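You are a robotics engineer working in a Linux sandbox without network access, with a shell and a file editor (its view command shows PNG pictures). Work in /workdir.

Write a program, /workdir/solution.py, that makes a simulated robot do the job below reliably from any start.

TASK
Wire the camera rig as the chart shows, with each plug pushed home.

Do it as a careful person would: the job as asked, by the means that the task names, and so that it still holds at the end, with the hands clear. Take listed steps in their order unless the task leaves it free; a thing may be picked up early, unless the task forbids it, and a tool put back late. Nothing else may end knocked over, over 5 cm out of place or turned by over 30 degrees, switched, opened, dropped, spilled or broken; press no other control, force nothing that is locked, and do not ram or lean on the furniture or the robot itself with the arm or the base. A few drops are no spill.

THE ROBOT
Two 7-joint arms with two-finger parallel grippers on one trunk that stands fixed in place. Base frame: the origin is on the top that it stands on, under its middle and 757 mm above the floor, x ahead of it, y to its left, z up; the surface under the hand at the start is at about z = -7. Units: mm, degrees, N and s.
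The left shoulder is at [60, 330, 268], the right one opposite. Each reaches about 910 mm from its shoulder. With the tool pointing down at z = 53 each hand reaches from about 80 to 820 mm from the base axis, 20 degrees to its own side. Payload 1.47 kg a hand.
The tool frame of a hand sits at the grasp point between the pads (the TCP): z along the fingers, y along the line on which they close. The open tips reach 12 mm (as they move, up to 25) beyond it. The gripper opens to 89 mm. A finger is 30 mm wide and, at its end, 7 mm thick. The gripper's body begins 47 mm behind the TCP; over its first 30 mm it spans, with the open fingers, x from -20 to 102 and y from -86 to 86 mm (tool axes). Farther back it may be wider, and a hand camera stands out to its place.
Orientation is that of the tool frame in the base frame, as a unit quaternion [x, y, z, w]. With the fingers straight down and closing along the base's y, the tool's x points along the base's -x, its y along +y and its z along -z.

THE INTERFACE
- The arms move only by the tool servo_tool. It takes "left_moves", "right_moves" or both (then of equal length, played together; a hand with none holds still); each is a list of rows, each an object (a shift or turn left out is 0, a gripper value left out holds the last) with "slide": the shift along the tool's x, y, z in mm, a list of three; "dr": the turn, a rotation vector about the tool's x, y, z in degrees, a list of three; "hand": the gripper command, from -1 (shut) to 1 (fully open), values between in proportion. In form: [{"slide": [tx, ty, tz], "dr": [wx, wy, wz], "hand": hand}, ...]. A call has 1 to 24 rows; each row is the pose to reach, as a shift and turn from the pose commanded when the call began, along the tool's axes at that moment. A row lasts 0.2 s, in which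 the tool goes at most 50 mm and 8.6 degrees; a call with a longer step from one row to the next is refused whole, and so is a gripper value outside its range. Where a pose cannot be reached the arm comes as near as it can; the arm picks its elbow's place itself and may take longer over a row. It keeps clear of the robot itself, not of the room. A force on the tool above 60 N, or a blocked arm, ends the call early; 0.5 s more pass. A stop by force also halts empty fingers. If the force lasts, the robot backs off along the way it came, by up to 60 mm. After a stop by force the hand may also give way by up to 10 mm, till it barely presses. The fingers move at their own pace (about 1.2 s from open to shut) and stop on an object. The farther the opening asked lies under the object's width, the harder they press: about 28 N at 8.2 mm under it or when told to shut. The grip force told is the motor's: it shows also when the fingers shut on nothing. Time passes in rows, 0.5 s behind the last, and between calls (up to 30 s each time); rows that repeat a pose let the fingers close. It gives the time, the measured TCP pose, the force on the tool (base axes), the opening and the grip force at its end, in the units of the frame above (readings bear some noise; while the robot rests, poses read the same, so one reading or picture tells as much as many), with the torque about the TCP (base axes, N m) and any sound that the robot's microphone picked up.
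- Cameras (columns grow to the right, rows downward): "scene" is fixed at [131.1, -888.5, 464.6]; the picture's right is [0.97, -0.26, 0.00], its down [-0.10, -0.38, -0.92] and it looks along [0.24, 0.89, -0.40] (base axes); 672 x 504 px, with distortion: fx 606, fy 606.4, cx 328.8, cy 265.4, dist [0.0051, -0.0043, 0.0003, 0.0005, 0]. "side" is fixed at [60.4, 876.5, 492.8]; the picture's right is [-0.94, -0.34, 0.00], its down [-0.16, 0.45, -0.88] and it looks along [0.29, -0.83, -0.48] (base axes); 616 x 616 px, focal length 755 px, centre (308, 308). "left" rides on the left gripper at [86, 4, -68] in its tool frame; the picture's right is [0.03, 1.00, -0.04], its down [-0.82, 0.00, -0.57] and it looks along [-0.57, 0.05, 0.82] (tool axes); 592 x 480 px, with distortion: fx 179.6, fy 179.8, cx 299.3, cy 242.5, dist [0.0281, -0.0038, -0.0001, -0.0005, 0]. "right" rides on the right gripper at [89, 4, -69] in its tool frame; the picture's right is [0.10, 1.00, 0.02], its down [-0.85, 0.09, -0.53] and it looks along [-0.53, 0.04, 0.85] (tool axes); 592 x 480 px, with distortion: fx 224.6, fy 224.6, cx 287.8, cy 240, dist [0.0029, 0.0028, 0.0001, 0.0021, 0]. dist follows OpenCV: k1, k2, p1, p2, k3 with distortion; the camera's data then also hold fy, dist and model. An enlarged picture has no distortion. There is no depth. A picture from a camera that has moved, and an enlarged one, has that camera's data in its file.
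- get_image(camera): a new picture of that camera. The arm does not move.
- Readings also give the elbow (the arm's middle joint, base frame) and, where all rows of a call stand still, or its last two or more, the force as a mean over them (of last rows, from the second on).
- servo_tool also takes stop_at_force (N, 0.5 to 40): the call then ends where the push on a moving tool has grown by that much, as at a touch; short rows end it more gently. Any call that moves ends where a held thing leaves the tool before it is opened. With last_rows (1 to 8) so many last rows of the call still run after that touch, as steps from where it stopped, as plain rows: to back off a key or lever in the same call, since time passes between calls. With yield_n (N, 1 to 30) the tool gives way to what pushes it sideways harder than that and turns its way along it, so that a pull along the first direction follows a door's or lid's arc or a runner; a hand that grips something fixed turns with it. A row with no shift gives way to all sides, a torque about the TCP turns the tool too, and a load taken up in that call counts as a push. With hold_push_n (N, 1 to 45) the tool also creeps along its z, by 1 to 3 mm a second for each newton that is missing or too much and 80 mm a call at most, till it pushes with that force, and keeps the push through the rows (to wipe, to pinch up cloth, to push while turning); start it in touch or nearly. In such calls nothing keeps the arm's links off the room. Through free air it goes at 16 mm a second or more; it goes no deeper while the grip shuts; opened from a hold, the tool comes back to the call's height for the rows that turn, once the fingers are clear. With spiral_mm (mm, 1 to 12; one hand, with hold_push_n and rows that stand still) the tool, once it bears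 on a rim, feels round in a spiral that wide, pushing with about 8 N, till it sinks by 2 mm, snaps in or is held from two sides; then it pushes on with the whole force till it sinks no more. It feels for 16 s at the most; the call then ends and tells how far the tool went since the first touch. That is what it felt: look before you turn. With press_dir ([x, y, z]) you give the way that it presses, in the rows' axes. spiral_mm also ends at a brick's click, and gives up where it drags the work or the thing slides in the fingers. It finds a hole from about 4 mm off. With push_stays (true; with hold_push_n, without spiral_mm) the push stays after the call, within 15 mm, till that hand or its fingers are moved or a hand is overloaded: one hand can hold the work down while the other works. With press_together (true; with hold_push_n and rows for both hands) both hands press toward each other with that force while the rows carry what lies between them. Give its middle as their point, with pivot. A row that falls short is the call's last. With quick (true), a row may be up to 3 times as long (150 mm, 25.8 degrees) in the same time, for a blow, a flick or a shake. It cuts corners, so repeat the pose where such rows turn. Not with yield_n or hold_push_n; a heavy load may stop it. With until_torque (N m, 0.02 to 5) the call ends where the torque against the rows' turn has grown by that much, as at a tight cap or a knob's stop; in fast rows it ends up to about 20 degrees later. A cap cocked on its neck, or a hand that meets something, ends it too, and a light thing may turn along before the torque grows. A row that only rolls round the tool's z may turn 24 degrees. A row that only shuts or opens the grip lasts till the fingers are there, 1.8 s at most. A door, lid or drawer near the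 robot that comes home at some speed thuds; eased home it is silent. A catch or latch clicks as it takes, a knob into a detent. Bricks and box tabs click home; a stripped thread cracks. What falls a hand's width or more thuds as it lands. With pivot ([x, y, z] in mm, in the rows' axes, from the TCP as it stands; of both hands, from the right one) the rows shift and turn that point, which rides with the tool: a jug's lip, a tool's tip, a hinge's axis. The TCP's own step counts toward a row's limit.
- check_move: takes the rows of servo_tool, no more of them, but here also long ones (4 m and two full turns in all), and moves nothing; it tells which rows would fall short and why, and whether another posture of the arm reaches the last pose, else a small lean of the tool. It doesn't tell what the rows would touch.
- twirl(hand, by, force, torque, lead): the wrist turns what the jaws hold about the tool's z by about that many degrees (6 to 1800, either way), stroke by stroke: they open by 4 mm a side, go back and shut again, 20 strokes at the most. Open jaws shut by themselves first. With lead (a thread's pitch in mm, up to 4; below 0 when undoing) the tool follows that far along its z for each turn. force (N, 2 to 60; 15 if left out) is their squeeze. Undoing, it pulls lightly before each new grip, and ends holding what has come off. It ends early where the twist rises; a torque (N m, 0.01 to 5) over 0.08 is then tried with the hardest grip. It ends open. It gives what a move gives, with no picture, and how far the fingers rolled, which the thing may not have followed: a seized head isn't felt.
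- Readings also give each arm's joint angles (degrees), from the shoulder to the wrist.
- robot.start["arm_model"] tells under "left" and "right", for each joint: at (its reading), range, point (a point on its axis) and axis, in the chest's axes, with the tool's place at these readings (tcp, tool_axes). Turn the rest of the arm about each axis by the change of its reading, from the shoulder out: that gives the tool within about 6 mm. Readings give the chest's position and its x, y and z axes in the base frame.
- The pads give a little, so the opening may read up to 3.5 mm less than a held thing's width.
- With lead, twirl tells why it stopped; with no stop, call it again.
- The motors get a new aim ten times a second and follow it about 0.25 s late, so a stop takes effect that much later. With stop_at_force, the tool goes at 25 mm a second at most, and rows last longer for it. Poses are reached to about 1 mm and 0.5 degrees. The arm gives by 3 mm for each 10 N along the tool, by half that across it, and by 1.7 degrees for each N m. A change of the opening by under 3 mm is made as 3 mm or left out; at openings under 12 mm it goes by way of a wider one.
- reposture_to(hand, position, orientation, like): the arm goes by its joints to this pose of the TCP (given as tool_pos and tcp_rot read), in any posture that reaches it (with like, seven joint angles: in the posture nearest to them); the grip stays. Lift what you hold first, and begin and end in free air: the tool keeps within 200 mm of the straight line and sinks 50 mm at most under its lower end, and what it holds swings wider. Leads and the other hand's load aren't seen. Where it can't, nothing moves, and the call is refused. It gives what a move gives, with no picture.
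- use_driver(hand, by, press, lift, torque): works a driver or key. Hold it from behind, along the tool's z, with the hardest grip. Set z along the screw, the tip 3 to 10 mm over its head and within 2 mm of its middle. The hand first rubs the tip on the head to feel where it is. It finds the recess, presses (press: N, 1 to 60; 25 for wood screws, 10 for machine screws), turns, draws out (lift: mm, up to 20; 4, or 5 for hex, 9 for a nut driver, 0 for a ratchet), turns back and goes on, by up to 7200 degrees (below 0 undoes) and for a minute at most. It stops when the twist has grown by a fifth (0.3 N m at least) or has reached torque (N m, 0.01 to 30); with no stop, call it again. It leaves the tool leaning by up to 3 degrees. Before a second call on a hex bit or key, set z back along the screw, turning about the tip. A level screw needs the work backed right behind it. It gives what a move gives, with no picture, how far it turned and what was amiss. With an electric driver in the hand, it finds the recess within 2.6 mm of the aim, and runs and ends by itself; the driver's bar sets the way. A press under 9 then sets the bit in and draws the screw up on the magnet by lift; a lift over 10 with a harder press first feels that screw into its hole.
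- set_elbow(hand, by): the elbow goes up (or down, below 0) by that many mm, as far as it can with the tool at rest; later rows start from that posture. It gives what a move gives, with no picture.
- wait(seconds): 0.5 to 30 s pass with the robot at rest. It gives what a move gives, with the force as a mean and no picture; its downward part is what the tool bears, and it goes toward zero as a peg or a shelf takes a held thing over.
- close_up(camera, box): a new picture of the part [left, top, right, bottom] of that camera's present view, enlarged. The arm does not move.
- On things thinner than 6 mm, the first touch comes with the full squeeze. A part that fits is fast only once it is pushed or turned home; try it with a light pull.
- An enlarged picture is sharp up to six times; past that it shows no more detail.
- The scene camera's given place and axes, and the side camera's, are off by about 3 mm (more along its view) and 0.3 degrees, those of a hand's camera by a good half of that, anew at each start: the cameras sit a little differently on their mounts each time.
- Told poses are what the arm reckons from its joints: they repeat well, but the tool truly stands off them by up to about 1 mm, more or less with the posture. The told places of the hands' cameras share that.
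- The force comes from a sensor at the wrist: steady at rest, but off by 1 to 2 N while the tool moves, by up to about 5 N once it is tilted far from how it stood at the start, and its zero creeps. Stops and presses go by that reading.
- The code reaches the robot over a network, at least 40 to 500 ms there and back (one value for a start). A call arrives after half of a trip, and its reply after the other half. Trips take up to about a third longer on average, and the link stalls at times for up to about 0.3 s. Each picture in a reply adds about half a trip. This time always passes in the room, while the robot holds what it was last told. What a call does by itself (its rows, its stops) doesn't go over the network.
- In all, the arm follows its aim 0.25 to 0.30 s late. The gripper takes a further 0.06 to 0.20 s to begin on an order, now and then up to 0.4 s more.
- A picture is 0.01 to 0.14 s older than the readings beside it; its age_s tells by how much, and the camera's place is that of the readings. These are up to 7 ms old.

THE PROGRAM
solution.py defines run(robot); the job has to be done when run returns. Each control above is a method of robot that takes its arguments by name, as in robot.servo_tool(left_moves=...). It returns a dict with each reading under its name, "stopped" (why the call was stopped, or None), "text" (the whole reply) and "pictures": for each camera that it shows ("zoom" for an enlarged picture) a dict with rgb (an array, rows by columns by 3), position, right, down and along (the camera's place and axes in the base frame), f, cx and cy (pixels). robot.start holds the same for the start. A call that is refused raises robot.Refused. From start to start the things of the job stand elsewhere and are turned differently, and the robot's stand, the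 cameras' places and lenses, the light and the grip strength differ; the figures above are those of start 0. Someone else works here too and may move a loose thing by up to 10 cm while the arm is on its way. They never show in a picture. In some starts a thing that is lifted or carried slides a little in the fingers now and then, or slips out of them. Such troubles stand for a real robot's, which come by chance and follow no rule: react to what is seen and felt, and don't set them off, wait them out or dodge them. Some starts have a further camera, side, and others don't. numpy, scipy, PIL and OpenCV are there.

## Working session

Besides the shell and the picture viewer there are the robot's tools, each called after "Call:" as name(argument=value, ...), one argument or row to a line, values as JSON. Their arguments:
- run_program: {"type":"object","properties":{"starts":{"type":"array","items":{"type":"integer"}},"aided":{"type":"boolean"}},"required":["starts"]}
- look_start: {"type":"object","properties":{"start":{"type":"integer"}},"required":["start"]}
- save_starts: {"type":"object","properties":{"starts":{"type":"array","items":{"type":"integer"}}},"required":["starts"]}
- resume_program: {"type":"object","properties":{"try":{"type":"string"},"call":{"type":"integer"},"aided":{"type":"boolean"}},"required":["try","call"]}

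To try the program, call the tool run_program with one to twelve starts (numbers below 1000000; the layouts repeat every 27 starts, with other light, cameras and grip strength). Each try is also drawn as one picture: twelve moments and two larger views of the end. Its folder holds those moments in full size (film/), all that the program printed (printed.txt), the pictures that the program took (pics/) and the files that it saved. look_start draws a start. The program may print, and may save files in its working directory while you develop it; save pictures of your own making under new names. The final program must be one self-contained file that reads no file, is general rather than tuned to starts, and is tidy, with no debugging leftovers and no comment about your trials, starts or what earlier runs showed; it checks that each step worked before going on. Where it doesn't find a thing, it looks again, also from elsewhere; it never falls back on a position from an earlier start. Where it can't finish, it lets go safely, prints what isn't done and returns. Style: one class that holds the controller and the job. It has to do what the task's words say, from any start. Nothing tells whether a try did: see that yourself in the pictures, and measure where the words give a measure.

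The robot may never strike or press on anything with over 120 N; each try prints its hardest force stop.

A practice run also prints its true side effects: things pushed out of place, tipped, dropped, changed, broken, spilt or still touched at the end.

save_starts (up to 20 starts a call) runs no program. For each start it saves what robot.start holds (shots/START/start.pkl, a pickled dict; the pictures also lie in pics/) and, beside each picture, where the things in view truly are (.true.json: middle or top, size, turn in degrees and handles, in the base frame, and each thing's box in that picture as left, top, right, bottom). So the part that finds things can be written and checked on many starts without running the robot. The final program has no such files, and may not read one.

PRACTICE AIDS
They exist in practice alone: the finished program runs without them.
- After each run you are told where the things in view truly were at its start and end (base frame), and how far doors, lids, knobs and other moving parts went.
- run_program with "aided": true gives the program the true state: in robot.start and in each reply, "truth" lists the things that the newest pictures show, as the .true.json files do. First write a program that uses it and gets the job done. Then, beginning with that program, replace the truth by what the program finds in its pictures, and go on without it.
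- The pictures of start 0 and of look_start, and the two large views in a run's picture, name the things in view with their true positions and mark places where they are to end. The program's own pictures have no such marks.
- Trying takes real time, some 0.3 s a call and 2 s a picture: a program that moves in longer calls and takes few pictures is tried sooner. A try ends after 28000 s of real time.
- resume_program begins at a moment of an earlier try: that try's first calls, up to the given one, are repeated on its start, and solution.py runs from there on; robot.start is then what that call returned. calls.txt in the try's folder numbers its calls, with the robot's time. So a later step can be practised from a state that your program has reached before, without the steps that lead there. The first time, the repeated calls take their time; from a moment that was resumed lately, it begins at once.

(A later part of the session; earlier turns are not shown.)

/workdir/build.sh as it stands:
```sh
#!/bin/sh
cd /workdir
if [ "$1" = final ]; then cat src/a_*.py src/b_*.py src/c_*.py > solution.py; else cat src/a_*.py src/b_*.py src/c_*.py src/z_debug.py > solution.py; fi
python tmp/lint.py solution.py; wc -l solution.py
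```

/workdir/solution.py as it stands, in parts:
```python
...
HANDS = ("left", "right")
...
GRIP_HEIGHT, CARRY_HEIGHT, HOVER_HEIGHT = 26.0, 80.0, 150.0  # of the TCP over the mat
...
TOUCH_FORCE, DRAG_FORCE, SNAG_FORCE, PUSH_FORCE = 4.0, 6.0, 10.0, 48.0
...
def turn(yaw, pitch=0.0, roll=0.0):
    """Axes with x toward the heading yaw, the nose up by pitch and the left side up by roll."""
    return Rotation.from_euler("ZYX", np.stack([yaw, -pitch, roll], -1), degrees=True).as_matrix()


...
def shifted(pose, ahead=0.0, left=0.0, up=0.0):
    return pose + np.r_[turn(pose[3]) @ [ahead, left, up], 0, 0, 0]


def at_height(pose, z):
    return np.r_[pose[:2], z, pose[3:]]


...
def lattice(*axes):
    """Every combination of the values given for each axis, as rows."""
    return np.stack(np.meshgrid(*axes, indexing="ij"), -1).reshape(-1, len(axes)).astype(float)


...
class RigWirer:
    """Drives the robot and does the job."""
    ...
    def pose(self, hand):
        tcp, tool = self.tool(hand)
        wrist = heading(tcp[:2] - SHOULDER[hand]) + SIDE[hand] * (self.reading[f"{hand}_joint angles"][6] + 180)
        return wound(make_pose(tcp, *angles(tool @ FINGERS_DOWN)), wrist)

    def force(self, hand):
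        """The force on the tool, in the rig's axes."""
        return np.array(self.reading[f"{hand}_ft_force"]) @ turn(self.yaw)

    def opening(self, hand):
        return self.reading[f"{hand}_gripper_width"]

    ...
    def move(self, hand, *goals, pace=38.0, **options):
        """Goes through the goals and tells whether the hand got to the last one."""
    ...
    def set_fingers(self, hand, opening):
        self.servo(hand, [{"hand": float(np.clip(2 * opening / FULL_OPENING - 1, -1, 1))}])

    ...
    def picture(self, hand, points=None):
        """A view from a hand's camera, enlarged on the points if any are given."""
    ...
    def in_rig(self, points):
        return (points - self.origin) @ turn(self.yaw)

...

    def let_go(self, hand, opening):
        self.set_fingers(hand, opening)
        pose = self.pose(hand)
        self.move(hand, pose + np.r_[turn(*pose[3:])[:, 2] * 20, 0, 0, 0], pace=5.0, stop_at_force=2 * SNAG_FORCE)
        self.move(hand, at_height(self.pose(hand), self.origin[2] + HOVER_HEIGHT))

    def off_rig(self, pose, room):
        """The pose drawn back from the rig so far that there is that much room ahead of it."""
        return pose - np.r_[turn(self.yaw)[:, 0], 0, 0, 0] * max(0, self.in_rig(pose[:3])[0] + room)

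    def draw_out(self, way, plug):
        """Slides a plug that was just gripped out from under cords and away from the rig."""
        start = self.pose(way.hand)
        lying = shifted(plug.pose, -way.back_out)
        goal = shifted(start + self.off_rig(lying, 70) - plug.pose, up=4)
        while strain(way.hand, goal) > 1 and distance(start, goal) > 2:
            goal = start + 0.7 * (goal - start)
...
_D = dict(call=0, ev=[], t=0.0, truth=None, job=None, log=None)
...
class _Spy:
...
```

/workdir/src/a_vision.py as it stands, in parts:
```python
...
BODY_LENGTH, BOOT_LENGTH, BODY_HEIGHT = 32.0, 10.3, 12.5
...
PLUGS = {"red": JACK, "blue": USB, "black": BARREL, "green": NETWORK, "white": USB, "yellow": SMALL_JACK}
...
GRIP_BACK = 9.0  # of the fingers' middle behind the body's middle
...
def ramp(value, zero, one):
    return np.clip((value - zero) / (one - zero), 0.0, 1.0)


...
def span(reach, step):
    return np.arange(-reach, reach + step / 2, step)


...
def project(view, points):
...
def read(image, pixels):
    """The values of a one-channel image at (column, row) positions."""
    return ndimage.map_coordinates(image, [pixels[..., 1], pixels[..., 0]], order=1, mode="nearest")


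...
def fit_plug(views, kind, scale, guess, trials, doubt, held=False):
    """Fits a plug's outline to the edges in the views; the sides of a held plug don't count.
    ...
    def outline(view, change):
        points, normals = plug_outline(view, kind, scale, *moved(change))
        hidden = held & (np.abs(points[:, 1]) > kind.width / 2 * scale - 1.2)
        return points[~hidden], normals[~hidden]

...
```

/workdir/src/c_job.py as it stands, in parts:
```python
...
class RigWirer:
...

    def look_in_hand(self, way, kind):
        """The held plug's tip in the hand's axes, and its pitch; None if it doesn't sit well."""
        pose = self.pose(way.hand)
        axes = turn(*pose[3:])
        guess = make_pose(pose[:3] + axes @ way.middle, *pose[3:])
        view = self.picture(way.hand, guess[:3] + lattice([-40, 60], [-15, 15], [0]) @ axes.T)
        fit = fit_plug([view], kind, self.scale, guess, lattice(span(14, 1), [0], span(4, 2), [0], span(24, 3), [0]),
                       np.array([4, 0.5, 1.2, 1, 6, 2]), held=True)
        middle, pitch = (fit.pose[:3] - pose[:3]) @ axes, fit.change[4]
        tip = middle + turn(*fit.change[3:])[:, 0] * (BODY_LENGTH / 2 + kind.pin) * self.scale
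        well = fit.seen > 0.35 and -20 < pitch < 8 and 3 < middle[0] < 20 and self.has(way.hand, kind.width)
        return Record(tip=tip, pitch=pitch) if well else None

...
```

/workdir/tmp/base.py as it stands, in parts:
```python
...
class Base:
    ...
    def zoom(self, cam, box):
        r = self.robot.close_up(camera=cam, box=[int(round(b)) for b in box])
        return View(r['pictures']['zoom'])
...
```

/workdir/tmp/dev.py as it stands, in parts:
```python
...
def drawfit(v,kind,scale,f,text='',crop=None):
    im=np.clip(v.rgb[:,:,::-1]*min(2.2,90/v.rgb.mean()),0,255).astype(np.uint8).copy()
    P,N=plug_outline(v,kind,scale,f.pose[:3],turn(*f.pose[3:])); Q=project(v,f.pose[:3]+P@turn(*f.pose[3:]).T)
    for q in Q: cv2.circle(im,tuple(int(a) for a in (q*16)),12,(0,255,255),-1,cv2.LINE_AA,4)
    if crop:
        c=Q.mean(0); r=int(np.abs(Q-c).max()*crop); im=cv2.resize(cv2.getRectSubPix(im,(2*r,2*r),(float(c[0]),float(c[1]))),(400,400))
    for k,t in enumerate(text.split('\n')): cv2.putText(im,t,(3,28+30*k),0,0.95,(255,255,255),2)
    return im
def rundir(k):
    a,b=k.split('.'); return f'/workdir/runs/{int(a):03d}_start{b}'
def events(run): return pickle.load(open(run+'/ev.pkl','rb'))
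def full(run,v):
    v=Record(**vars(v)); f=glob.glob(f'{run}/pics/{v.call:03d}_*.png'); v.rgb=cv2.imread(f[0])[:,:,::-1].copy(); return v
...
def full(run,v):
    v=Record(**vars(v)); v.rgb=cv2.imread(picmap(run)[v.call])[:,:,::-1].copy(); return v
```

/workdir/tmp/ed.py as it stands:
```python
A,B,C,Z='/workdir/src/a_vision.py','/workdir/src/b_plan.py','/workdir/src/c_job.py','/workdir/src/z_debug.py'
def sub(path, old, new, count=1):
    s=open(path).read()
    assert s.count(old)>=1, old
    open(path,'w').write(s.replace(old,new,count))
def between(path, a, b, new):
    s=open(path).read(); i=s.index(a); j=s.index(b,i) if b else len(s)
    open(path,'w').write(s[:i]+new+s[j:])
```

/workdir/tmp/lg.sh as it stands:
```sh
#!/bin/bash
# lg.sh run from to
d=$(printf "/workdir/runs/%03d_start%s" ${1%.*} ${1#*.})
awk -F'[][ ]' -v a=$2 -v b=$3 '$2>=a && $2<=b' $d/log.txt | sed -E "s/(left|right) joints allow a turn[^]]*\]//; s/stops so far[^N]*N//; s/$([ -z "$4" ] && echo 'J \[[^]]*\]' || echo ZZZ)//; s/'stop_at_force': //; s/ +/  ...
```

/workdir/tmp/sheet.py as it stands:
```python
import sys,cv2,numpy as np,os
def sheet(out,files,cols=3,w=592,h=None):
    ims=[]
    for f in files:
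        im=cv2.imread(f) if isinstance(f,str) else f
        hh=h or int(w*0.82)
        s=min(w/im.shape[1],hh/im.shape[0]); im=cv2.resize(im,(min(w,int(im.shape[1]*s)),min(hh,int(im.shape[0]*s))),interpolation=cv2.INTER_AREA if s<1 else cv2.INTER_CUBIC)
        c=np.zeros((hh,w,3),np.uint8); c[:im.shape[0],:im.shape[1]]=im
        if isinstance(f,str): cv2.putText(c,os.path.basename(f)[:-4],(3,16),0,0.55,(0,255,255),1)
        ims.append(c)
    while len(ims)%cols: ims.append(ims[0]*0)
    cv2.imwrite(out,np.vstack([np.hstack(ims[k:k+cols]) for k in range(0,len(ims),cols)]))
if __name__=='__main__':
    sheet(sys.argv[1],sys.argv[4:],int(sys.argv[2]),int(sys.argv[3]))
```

Call:
resume_program(
  try="012_start16",
  call=519,
)

```text
start 16: the program crashed; ended at 923 s after 0 calls; force stops 0; side effects: rig red lead is still touched; picture: runs/013_start16/film.png
truly, at the start (base frame, mm): red lead middle [261.0, 224.0, 1.0]; red plug middle [391.0, 267.0, 4.0], turned -90.0 degrees; red plug middle [391.0, 180.0, 4.0], turned -90.0 degrees; blue lead middle [220.0, 477.0, 1.0]; blue plug middle [332.0, 535.0, 4.0], turned -77.0 degrees; blue plug middle [346.0, 460.0, 4.0], turned -82.0 degrees; black lead middle [299.0, 158.0, 2.0]; black plug middle [425.0, 209.0, 4.0], turned -97.0 degrees; black plug middle [384.0, 153.0, 4.0], turned -42.0 degrees; green lead middle [290.0, -166.0, 1.0]; green plug middle [443.0, -148.0, 4.0], turned -72.0 degrees; green plug middle [353.0, -78.0, 4.0], turned -65.0 degrees; white lead middle [312.0, 27.0, 1.0]; white plug middle [414.0, -49.0, 4.0], turned -98.0 degrees; white plug middle [443.0, 54.0, 4.0], turned -113.0 degrees; yellow lead middle [333.0, -311.0, 1.0]
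truly, at the end (base frame, mm): red lead middle [338.0, 336.0, 26.0]; red plug middle [426.0, 496.0, 30.0], turned -83.0 degrees; red plug middle [456.0, 210.0, 30.0], turned -85.0 degrees; blue lead middle [272.0, 372.0, 8.0]; blue plug middle [426.0, 401.0, 30.0], turned -84.0 degrees; blue plug middle [345.0, 302.0, 4.0], turned -101.0 degrees; black lead middle [335.0, 202.0, 12.0]; black plug middle [437.0, 306.0, 30.0], turned -84.0 degrees; black plug middle [456.0, 128.0, 30.0], turned -84.0 degrees; green lead middle [356.0, -12.0, 12.0]; green plug middle [480.0, -91.0, 30.0], turned -84.0 degrees; green plug middle [461.0, 87.0, 30.0], turned -83.0 degrees; white lead middle [370.0, -83.0, 13.0]; white plug middle [488.0, -186.0, 30.0], turned -84.0 degrees; white plug middle [464.0, 47.0, 30.0], turned -84.0 degrees; yellow lead middle [388.0, -145.0, 16.0]
Traceback (most recent call last):
  File "solution.py", line 1518, in run
    job = _D['job'] = RigWirer(_Spy(robot)); h='left'
                      ~~~~~~~~^^^^^^^^^^^^^
  File "solution.py", line 746, in __init__
    self.first_views = {hand: make_view(robot.start["pictures"][hand], *self.tool(hand)) for hand in HANDS}
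                                        ~~~~~~~~~~~~~~~~~~~~~~~^^^^^^
KeyError: 'left'
```

```bash
cd /workdir && cat > tmp/res.py <<'EOF'

def _resume(robot):
    robot.start["pictures"] = {h: robot.get_image(camera=h)["pictures"][h] for h in HANDS}
    job = _D['job'] = RigWirer(_Spy(robot)); return job
EOF
./build.sh >/dev/null && cat tmp/res.py >> solution.py && cat >> solution.py <<'EOF'

def run(robot):
    job = _resume(robot); h='left'
    def st(tag): print(tag, job.pose(h), job.force(h), job.opening(h), (job.reading['stopped'] or '')[:30])
    def pic():
        tcp, tool = job.tool(h); job.picture(h, tcp + lattice([-25, 25], [-66, 66], [-20, 50]) @ tool.T)
    pic()
    job.move(h, at_height(job.pose(h), 280), pace=5, stop_at_force=8); st('rise'); pic()
    job.move(h, shifted(job.pose(h), up=-25), pace=5, stop_at_force=8); st('down')
    job.set_fingers(h, 89); st('open'); pic()
    job.move(h, at_height(job.pose(h), 280), pace=5, stop_at_force=8); st('rise'); pic()
EOF
```

```text
(no output)
```

Call:
resume_program(
  try="012_start16",
  call=519,
)

```text
start 16: the program ran to its end; ended at 933 s after 10 calls; force stops 0; side effects: rig red lead is still touched; picture: runs/014_start16/film.png
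truly, at the start (base frame, mm): red lead middle [261.0, 224.0, 1.0]; red plug middle [391.0, 267.0, 4.0], turned -90.0 degrees; red plug middle [391.0, 180.0, 4.0], turned -90.0 degrees; blue lead middle [220.0, 477.0, 1.0]; blue plug middle [332.0, 535.0, 4.0], turned -77.0 degrees; blue plug middle [346.0, 460.0, 4.0], turned -82.0 degrees; black lead middle [299.0, 158.0, 2.0]; black plug middle [425.0, 209.0, 4.0], turned -97.0 degrees; black plug middle [384.0, 153.0, 4.0], turned -42.0 degrees; green lead middle [290.0, -166.0, 1.0]; green plug middle [443.0, -148.0, 4.0], turned -72.0 degrees; green plug middle [353.0, -78.0, 4.0], turned -65.0 degrees; white lead middle [312.0, 27.0, 1.0]; white plug middle [414.0, -49.0, 4.0], turned -98.0 degrees; white plug middle [443.0, 54.0, 4.0], turned -113.0 degrees; yellow lead middle [333.0, -311.0, 1.0]
truly, at the end (base frame, mm): red lead middle [339.0, 335.0, 48.0]; red plug middle [426.0, 496.0, 30.0], turned -83.0 degrees; red plug middle [456.0, 210.0, 30.0], turned -85.0 degrees; blue lead middle [278.0, 379.0, 26.0]; blue plug middle [426.0, 401.0, 30.0], turned -84.0 degrees; blue plug middle [351.0, 300.0, 5.0], turned -111.0 degrees; black lead middle [335.0, 202.0, 12.0]; black plug middle [437.0, 306.0, 30.0], turned -84.0 degrees; black plug middle [456.0, 128.0, 30.0], turned -84.0 degrees; green lead middle [356.0, -12.0, 12.0]; green plug middle [480.0, -91.0, 30.0], turned -84.0 degrees; green plug middle [461.0, 87.0, 30.0], turned -83.0 degrees; white lead middle [370.0, -83.0, 13.0]; white plug middle [464.0, 47.0, 30.0], turned -84.0 degrees; yellow lead middle [388.0, -145.0, 16.0]; yellow plug middle [471.0, 6.0, 30.0], turned -83.0 degrees
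rise [300.5 314.3  65.7  -9.4   0.8   0.2] [ 2.   0.6 -0.8] 37.7 stopped in row 6 (left hand): 
down [300.9 314.1  40.6  -9.4   0.7   0.2] [1.7 1.  0. ] 38.1 
open [302.9 315.7  41.4  -9.6   1.1   0.4] [ 5.8  3.6 -1.1] 89.1 
rise [306.8 318.   62.3  -9.5   1.6   0.2] [ 5.   2.4 -2. ] 88.7 stopped in row 6 (left hand):
```

```bash
cd /workdir && cat > tmp/zs.py <<'EOF'
exec(open('/workdir/tmp/dev.py').read())
import glob
ims=[]
for f in sorted(glob.glob(sys.argv[1]+'/pics/*zoom.png')):
    im=cv2.imread(f); im=(255*(im/255.)**0.6).astype(np.uint8); ims.append(im[::-1,::-1].copy())
sheet('/workdir/tmp/a.png',ims,int(sys.argv[2]),int(sys.argv[3]),int(sys.argv[4]))
EOF
python tmp/zs.py runs/014_start16 2 700 440
```

```text
(no output)
```

View /workdir/tmp/a.png

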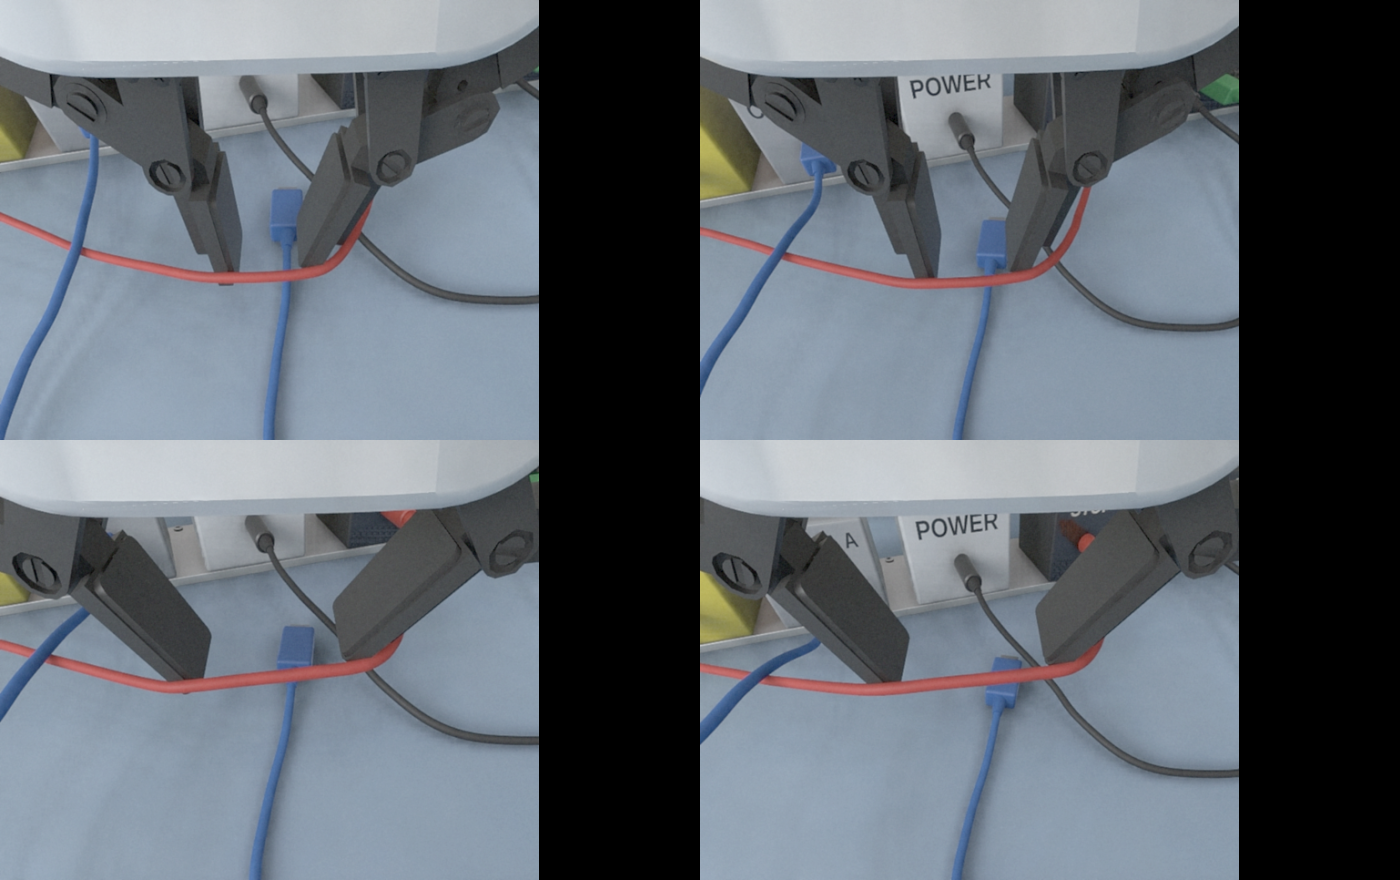

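```bash
cd /workdir && cp -r src tmp/src_012 && python - <<'EOF'
exec(open('/workdir/tmp/ed.py').read())
between(C,"    def let_go(self, hand, opening):","    def off_rig(",'''    def let_go(self, hand, opening):
        """Opens the fingers and lifts them out of the leads, giving slack to a loop that is taut round them."""
        self.set_fingers(hand, opening)
        for limit in DRAG_FORCE * np.array([1, 1, 2, 3, 5]):
            out = self.pose(hand) - np.r_[20 * self.tool(hand)[1][:, 2], 0, 0, 0]
            self.move(hand, out, at_height(out, max(out[2], self.origin[2] + HOVER_HEIGHT)), pace=10.0,
                      stop_at_force=limit)
            if not self.reading["stopped"]:
                return
            room = np.clip(-self.in_rig(self.pose(hand)[:3])[0] - 60, 0, 30)
            self.move(hand, self.toward_rig(self.pose(hand), room), pace=10.0, stop_at_force=SNAG_FORCE)

    def toward_rig(self, pose, way):
        return pose + np.r_[way * turn(self.yaw)[:, 0], 0, 0, 0]

''')
sub(C,"        return pose - np.r_[turn(self.yaw)[:, 0], 0, 0, 0] * max(0, self.in_rig(pose[:3])[0] + room)","        return self.toward_rig(pose, min(0, -self.in_rig(pose[:3])[0] - room))")
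EOF
./build.sh | tail -1 && cat tmp/res.py >> solution.py && grep "END" runs/012_start16/log.txt | cut -c1-120 && cat >> solution.py <<'EOF'

def run(robot):
    job = _resume(robot); h='left'
    job.origin=np.array([475.,107,-1.8]); job.yaw=6.0
    job.let_go(h, 38); print(job.pose(h), job.force(h))
    tcp, tool = job.tool(h); job.picture(h, tcp + lattice([-25, 25], [-66, 66], [-20, 50]) @ tool.T)
EOF
```

```text
1524 solution.py
[1039 1849] END {origin=[474. 109.6 -1.8] yaw=5.98 scale=0.97 sockets=[{name=STOP BUTTON colour=red place=[433.3 496.6 3
```

Call:
resume_program(
  try="012_start16",
  call=519,
)

```text
start 16: the program ran to its end; ended at 933 s after 7 calls; force stops 0; side effects: none; picture: runs/015_start16/film.png
truly, at the start (base frame, mm): red lead middle [261.0, 224.0, 1.0]; red plug middle [391.0, 267.0, 4.0], turned -90.0 degrees; red plug middle [391.0, 180.0, 4.0], turned -90.0 degrees; blue lead middle [220.0, 477.0, 1.0]; blue plug middle [332.0, 535.0, 4.0], turned -77.0 degrees; blue plug middle [346.0, 460.0, 4.0], turned -82.0 degrees; black lead middle [299.0, 158.0, 2.0]; black plug middle [425.0, 209.0, 4.0], turned -97.0 degrees; black plug middle [384.0, 153.0, 4.0], turned -42.0 degrees; green lead middle [290.0, -166.0, 1.0]; green plug middle [443.0, -148.0, 4.0], turned -72.0 degrees; green plug middle [353.0, -78.0, 4.0], turned -65.0 degrees; white lead middle [312.0, 27.0, 1.0]; white plug middle [414.0, -49.0, 4.0], turned -98.0 degrees; white plug middle [443.0, 54.0, 4.0], turned -113.0 degrees; yellow lead middle [333.0, -311.0, 1.0]
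truly, at the end (base frame, mm): red lead middle [339.0, 334.0, 16.0]; red plug middle [426.0, 496.0, 30.0], turned -83.0 degrees; red plug middle [456.0, 210.0, 30.0], turned -85.0 degrees; blue lead middle [277.0, 379.0, 7.0]; blue plug middle [426.0, 401.0, 30.0], turned -84.0 degrees; blue plug middle [353.0, 299.0, 4.0], turned -110.0 degrees; black lead middle [335.0, 202.0, 12.0]; black plug middle [437.0, 306.0, 30.0], turned -84.0 degrees; black plug middle [456.0, 128.0, 30.0], turned -84.0 degrees; green lead middle [356.0, -12.0, 12.0]; green plug middle [480.0, -91.0, 30.0], turned -84.0 degrees; green plug middle [461.0, 87.0, 30.0], turned -83.0 degrees; white lead middle [370.0, -83.0, 13.0]; white plug middle [464.0, 47.0, 30.0], turned -84.0 degrees; yellow lead middle [388.0, -145.0, 16.0]; yellow plug middle [471.0, 6.0, 30.0], turned -83.0 degrees
[326.5 313.8 148.4  -9.4   0.2  -0.2] [ 0.3 -0.4 -0.3]
```

```bash
cd /workdir && tmp/lg.sh 15.16 0 30; cat tmp/dev.py | head -70
```

```text
[1 925] . l 1 [298.4 311.8 45.1] F [3.9 0.9 -1.3] w 38.4 0.0 
[2 927] . l 12 {np.float64(6.0)} [300.0 312.7 80.3] F [7.4 0.4 -2.6] w 38.1 0.0 stopped in row 6 FORCE
[3 929] . l 4 {10.0} [327.1 314.3 79.5] F [0.2 -0.7 -0.4] w 38.4 0.1 
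[4 933] . l 8 {np.float64(6.0)} [326.5 313.8 148.4] F [0.3 -0.4 -0.3] w 38.4 0.0 
import sys,time,glob,os,pickle,json; sys.path.insert(0,'/workdir/tmp'); sys.path.insert(0,'/workdir/src')
import numpy as np, cv2
from sheet import sheet
np.set_printoptions(precision=2,suppress=True,linewidth=200)
for f in sorted(glob.glob('/workdir/src/[a-c]_*.py')): exec(compile(open(f).read(),f,'exec'))
BGR={'red':(0,0,255),'blue':(255,80,0),'black':(200,0,200),'green':(0,220,0),'white':(255,255,255),'yellow':(0,230,255)}
def old(e):
    v=e['view']; return Record(rgb=v['rgb'],position=v['pos'],axes=v['axes'],focal=np.diag(v['K'])[:2],centre=v['K'][:2,2],dist=v['dist'],tcp=e['pose'][0],tool=e['pose'][1])
def olddata(run): return pickle.load(open(run+'/data.pkl','rb'))
def up(im): return np.ascontiguousarray(im.transpose(1,0,2)[::-1,::-1])
def drawplan(plan,plugs=(),labels=False):
    im=np.clip(plan.rgb[:,:,::-1]*(110/plan.rgb.mean()),0,255).astype(np.uint8).copy()
    if labels:
        im=np.clip(sum(plan.shares[c][...,None]*np.array(BGR[c]) for c in BGR)+40*plan.seen[...,None],0,255).astype(np.uint8).copy()
    for p in plugs:
        k=PLUGS[p.colour]; w=k.width/2
        o=np.array([[16+k.pin,0],[16,0],[16,w],[-16,w],[-16,-w],[16,-w],[16,0]])
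        q=cells(plan,placed(flat(p.pose)[None],o))[0]
        cv2.polylines(im,[(q*16).astype(np.int32)],False,(255,255,0),1,cv2.LINE_AA,4)
    return im
def drawplan(plan,plugs=(),views=None):
    if views is None:
        im=np.clip(sum(plan.shares[c][...,None]*np.array(BGR[c]) for c in BGR)+30,0,255).astype(np.uint8).copy()
    else:
        im=np.zeros(plan.points.shape,np.uint8)
        for v in views:
            c,s=rectify(v,plan.points)
            if s.any(): im[s]=np.clip(c[s][:,::-1]*(110/c[s].mean()),0,255)
    for p in plugs:
        k=PLUGS[p.colour]; w=k.width/2
        o=np.array([[16+k.pin,0],[16,0],[16,w],[-16,w],[-16,-w],[16,-w],[16,0]])
        q=cells(plan,placed(flat(p.pose)[None],o))[0]
        cv2.polylines(im,[(q*16).astype(np.int32)],False,(255,255,0),1,cv2.LINE_AA,4)
    return im
def drawfit(v,kind,scale,f,text='',crop=None):
    im=np.clip(v.rgb[:,:,::-1]*min(2.2,90/v.rgb.mean()),0,255).astype(np.uint8).copy()
    P,N=plug_outline(v,kind,scale,f.pose[:3],turn(*f.pose[3:])); Q=project(v,f.pose[:3]+P@turn(*f.pose[3:]).T)
    for q in Q: cv2.circle(im,tuple(int(a) for a in (q*16)),12,(0,255,255),-1,cv2.LINE_AA,4)
    if crop:
        c=Q.mean(0); r=int(np.abs(Q-c).max()*crop); im=cv2.resize(cv2.getRectSubPix(im,(2*r,2*r),(float(c[0]),float(c[1]))),(400,400))
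    for k,t in enumerate(text.split('\n')): cv2.putText(im,t,(3,28+30*k),0,0.95,(255,255,255),2)
    return im
def rundir(k):
    a,b=k.split('.'); return f'/workdir/runs/{int(a):03d}_start{b}'
def events(run): return pickle.load(open(run+'/ev.pkl','rb'))
def full(run,v):
    v=Record(**vars(v)); f=glob.glob(f'{run}/pics/{v.call:03d}_*.png'); v.rgb=cv2.imread(f[0])[:,:,::-1].copy(); return v
def jobof(rig):
    j=RigWirer.__new__(RigWirer); j.__dict__.update(vars(rig)); j.phantoms=[]; j.misses=[]; j.goes=0; return j
def replan(run,e):
    V=[full(run,v) for v in e['views']]; return make_plan(V,*e['args'],jobof(e['rig']).is_mat),V
import functools
@functools.lru_cache(None)
def picmap(run):
    F=sorted((f for f in glob.glob(run+'/pics/*.png') if not os.path.basename(f).startswith('000') and f.split('_')[-1] in('zoom.png','left.png','right.png')),key=lambda f:int(os.path.basename(f).split('_')[0]))
    C=[int(l.split()[0]) for l in open(run+'/calls.txt') if 'close_up' in l or 'get_image' in l]
    if len(F)!=len(C): print('picture count',len(F),len(C))
    return dict(zip(C,F))
def full(run,v):
    v=Record(**vars(v)); v.rgb=cv2.imread(picmap(run)[v.call])[:,:,::-1].copy(); return v
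```

```bash
cd /workdir && nproc && cat > tmp/t21.py <<'EOF'
exec(open('/workdir/tmp/dev.py').read())
from multiprocessing import Pool
if len(sys.argv)>1 and sys.argv[1].endswith('.py'): exec(open(sys.argv[1]).read())
def one(run):
    out=[]
    for e in events(run):
        if e['tag']=='fit' and e['where']=='look_in_hand' and e['true'] is not None:
            v=full(run,e['views'][0]); k=e['kind']; k=PLUGS[e['colour']]
            f=HELD(v,k,e) if 'HELD' in globals() else fit_plug([v],k,e['scale'],e['guess'],lattice(span(14, 1), [0], span(4, 2), [0], span(24, 3), [0]),np.array([4, 0.5, 1.2, 1, 6, 2]),held=True)
            t=e['true']; L=(16+k.pin)*e['scale']; off=e['scale']*(k.pin-10.3)/2
            tz=t[2]+(L-off)*np.sin(np.radians(t[4])); fz=f.change[2]+L*np.sin(np.radians(f.change[4]))
            out.append((run.split('/')[-1].replace('_start','.'),e['call'],e['colour'],fz-tz,f.change[0]-t[0],f.change[4],t[4],f.seen))
    return out
R=sorted(glob.glob('/workdir/runs/00[89]*')+glob.glob('/workdir/runs/01[02]_*')+glob.glob('/workdir/runs/01[6-9]_*'))
with Pool(os.cpu_count()) as p: O=sum(p.map(one,R),[])
E=np.array([o[3] for o in O]); print(len(E),'tip dz mean %.2f sd %.2f'%(E.mean(),E.std()),'>3:',(abs(E)>3).sum(),'>2:',(abs(E)>2).sum(), 'seen p5,50', np.percentile([o[7] for o in O],[5,50]))
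for o in O:
    if abs(o[3])>2.8 or o[7]<0.5: print(o[:3],np.array(o[3:]))
EOF
python tmp/t21.py
```

```text
2
208 tip dz mean -0.82 sd 1.83 >3: 7 >2: 13 seen p5,50 [0.58 0.83]
('008.1', 351, 'blue') [-0.68 -1.49 -4.62 -0.88  0.41]
('008.2', 372, 'blue') [ 5.27 -6.44 -0.04  6.92  0.33]
('009.6', 370, 'white') [-7.62 -1.7   9.87 38.08  0.7 ]
('009.6', 385, 'white') [-3.1  -0.76 20.11 35.54  0.75]
('009.8', 52, 'green') [-3.21  7.4  -1.86 -7.35  0.47]
('012.11', 211, 'red') [-7.74 -0.29 -7.95  0.1   0.44]
('012.11', 225, 'red') [-13.02   1.44   1.84  14.29   0.48]
('012.11', 238, 'red') [-18.04   2.57   5.68  23.2    0.54]
('012.9', 53, 'black') [-1.4   0.17 -3.14  0.66  0.48]
```

```bash
cd /workdir && cat > tmp/t22.py <<'EOF'
exec(open('/workdir/tmp/dev.py').read())
ims=[]
for k,c in (('12.11',211),('8.2',372),('9.8',52),('12.9',53),('8.1',351)):
    run=rundir(k); e=[e for e in events(run) if e['tag']=='fit' and e['call']==c][0]
    view=full(run,e['views'][0]); middle,axes=e['guess'][:3],turn(*e['guess'][3:])
    logs = np.log(cv2.GaussianBlur(view.rgb.astype(np.float32), (0, 0), 1.0) + 8.0)
    images = [logs.mean(-1), 2 * (logs[..., 0] - logs[..., 1]), 2 * (logs[..., 1] - logs[..., 2])]
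    behind = project(view, middle + lattice(np.arange(-55, -18, 3), span(40, 3), [0]) @ axes.T)
    light = read(images[0], behind)
    images = [image - np.median(read(image, behind)[light >= np.percentile(light, 25)]) for image in images]
    solid = np.maximum(ramp(np.hypot(*images[1:]), 0.1, 0.36), ramp(images[0], -0.8, -1.2))
    g=lambda a: np.dstack([np.clip(a*255,0,255).astype(np.uint8)]*3)[::-1,::-1].copy()
    ims.append([drawfit(view,e['kind'],e['scale'],e['fit'])[::-1,::-1].copy(),g(solid),g(np.hypot(*images[1:])/2)])
sheet('/workdir/tmp/a.png',[i[k] for k in range(3) for i in ims],5,380,310)
EOF
python tmp/t22.py
```

```text
(no output)
```

View /workdir/tmp/a.png

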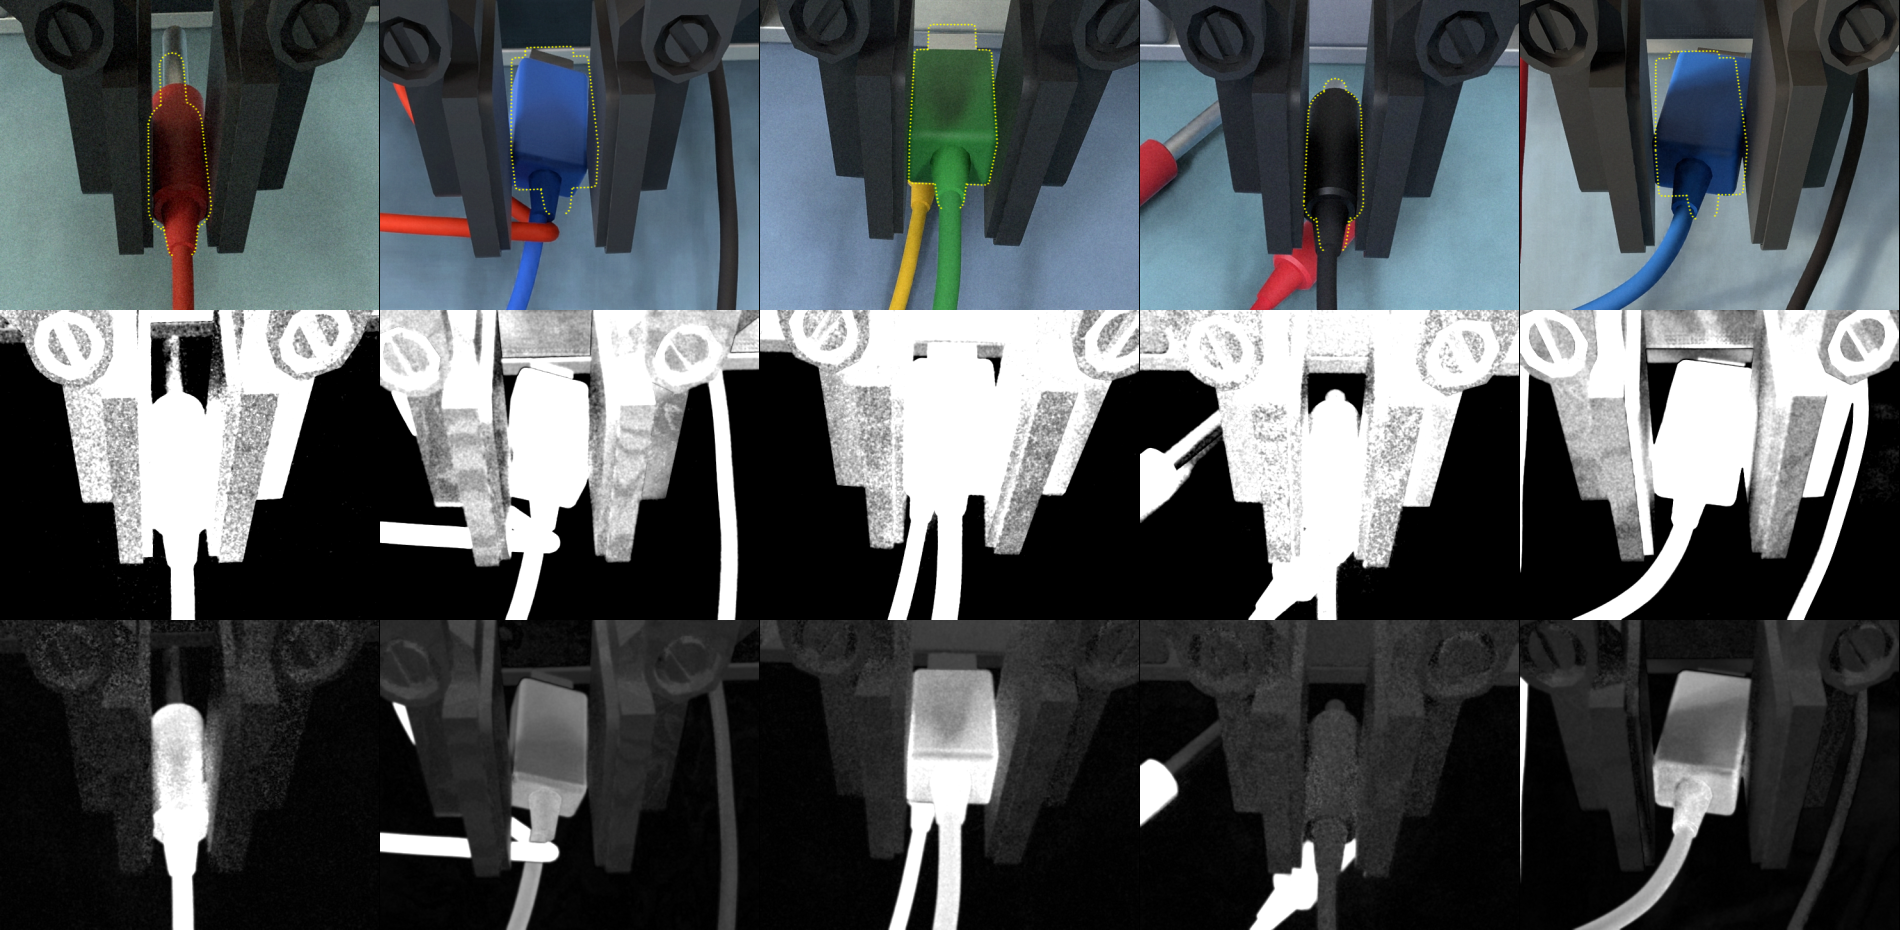

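```bash
cd /workdir && python - <<'EOF'
exec(open('/workdir/tmp/ed.py').read())
sub(A,"""        hidden = held & (np.abs(points[:, 1]) > kind.width / 2 * scale - 1.2)
        return points[~hidden], normals[~hidden]""","""        shank = np.abs(points[:, 0] / scale - (BODY_LENGTH + kind.pin) / 2) < kind.pin / 2 - 3
        keep = ~(held & (shank | (np.abs(points[:, 1]) > kind.width / 2 * scale - 1.2)))
        return points[keep], normals[keep]""")
EOF
python tmp/t21.py
```

```text
208 tip dz mean -0.78 sd 2.07 >3: 6 >2: 11 seen p5,50 [0.66 0.86]
('008.1', 351, 'blue') [-0.68 -1.49 -4.62 -0.88  0.41]
('008.2', 372, 'blue') [ 5.27 -6.44 -0.04  6.92  0.33]
('009.6', 370, 'white') [-7.67 -1.67  9.82 38.08  0.7 ]
('009.6', 385, 'white') [-3.03 -0.85 20.03 35.54  0.78]
('009.8', 52, 'green') [-3.23  7.58 -1.6  -7.35  0.44]
('012.11', 225, 'red') [-16.65   0.26  -2.44  14.29   0.56]
('012.11', 238, 'red') [-21.59   1.6    1.31  23.2    0.59]
('012.9', 53, 'black') [-1.4   0.17 -3.13  0.66  0.48]
```

```bash
cd /workdir && cat > tmp/h1.py <<'EOF'
def HELD(v,k,e):
    trials=lattice(span(14, 1), [0], span(4, 2), [0], span(36, 3), [0])
    trials[:,2]+=GRIP_BACK*np.sin(np.radians(trials[:,4]))
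    return fit_plug([v],k,e['scale'],e['guess'],trials,np.array([4, 0.5, 1.6, 1, 8, 2]),held=True)
EOF
python tmp/t21.py tmp/h1.py; sed -i 's/4, 0.5, 1.6, 1, 8, 2/4, 0.5, 1.2, 1, 6, 2/' tmp/h1.py; python tmp/t21.py tmp/h1.py
```

```text
208 tip dz mean -0.31 sd 0.97 >3: 3 >2: 6 seen p5,50 [0.69 0.9 ]
('008.1', 351, 'blue') [-0.31 -2.09 -5.05 -0.88  0.4 ]
('008.2', 372, 'blue') [ 5.45 -6.8  -0.8   6.92  0.22]
('009.6', 370, 'white') [-7.56 -1.51 10.49 38.08  0.71]
('009.6', 385, 'white') [-3.16  0.28 24.38 35.54  0.75]
('009.8', 52, 'green') [-1.13  5.77  1.31 -7.35  0.33]
208 tip dz mean -0.78 sd 2.10 >3: 6 >2: 10 seen p5,50 [0.66 0.86]
('008.1', 351, 'blue') [-0.74 -1.44 -4.59 -0.88  0.39]
('008.2', 372, 'blue') [ 5.16 -6.25 -0.4   6.92  0.2 ]
('009.6', 370, 'white') [-7.68 -1.66  9.81 38.08  0.7 ]
('009.6', 385, 'white') [-3.03 -0.86 20.   35.54  0.78]
('009.8', 52, 'green') [-3.18  7.47 -1.55 -7.35  0.42]
('012.11', 225, 'red') [-17.64  -0.54  -3.19  14.29   0.6 ]
('012.11', 238, 'red') [-21.59   1.6    1.31  23.2    0.59]
('012.9', 53, 'black') [-1.4   0.17 -3.13  0.66  0.48]
```

```bash
cd /workdir && cat > tmp/h1.py <<'EOF'
def HELD(v,k,e):
    trials=lattice(span(14, 1), [0], np.arange(-4,9,2), [0], span(24, 3), [0])
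    return fit_plug([v],k,e['scale'],e['guess'],trials,np.array([4, 0.5, 1.6, 1, 8, 2]),held=True)
EOF
python tmp/t21.py tmp/h1.py; cat tmp/t16.py | head -40
```

```text
208 tip dz mean -0.44 sd 1.86 >3: 4 >2: 8 seen p5,50 [0.67 0.9 ]
('008.1', 351, 'blue') [-0.31 -2.08 -5.05 -0.88  0.4 ]
('008.2', 372, 'blue') [ 3.6  -8.24 -6.46  6.92  0.28]
('009.6', 370, 'white') [-7.54 -1.53 10.45 38.08  0.71]
('009.6', 385, 'white') [-3.18 -0.14 22.39 35.54  0.74]
('009.8', 52, 'green') [-2.98  6.79 -2.55 -7.35  0.4 ]
('012.11', 238, 'red') [-23.58   1.36  -0.44  23.2    0.56]
('012.9', 53, 'black') [-1.12 -0.27 -3.43  0.66  0.48]
exec(open('/workdir/tmp/dev.py').read())
ims=[]
for k,calls in (('8.2',[(138,'white'),(174,'white'),(203,'white'),(312,'blue'),(392,'blue'),(475,'yellow'),(495,'white'),(90,'black')]),('8.0',[(293,'red'),(336,'red'),(228,'white')]),('8.1',[(336,'blue')])):
    run=rundir(k); E=events(run)
    for n,col in calls:
        es=sorted((e for e in E if e['tag']=='plan' and e['where']=='overview' and n-6<e['call']<=n),key=lambda e:-e['call'])
        for e in es:
            plan,V=replan(run,e); j=jobof(e['rig'])
            if n==174: [s for s in j.sockets if s.name=='USB 2'][0].filled=True
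            P=j.loose_plugs(plan,col)
            if P: break
        t=time.time(); H=j.hidden_plugs(plan,col); t=time.time()-t
        im=drawplan(plan,H,V); so=j.open_sockets(col)
        for p in (H[:1] if n in(174,495,90) else P):
            w=j.ways_to_take(p,so[0])[0]; t1=time.time(); pl=j.free_place(w,p,so[0])
            print(k,n,col,len(P),is_overlaid(p),buried(p).round().astype(int),w.part,w.hand,round(w.behind),'out',round(w.back_out),w.drag,round(w.cost,1),(pl-w.grip)[:4],round(t,2),round(time.time()-t1,2))
            a,b=[tuple(cells(plan,q).astype(int).tolist()) for q in (w.grip,pl)]
            cv2.arrowedLine(im,a,b,(0,128,255),2); cv2.circle(im,tuple(cells(plan,p.pose).astype(int).tolist()),5,(255,0,255),-1)
        ims.append(up(im))
sheet('/workdir/tmp/a.png',ims,3,520,270)
```

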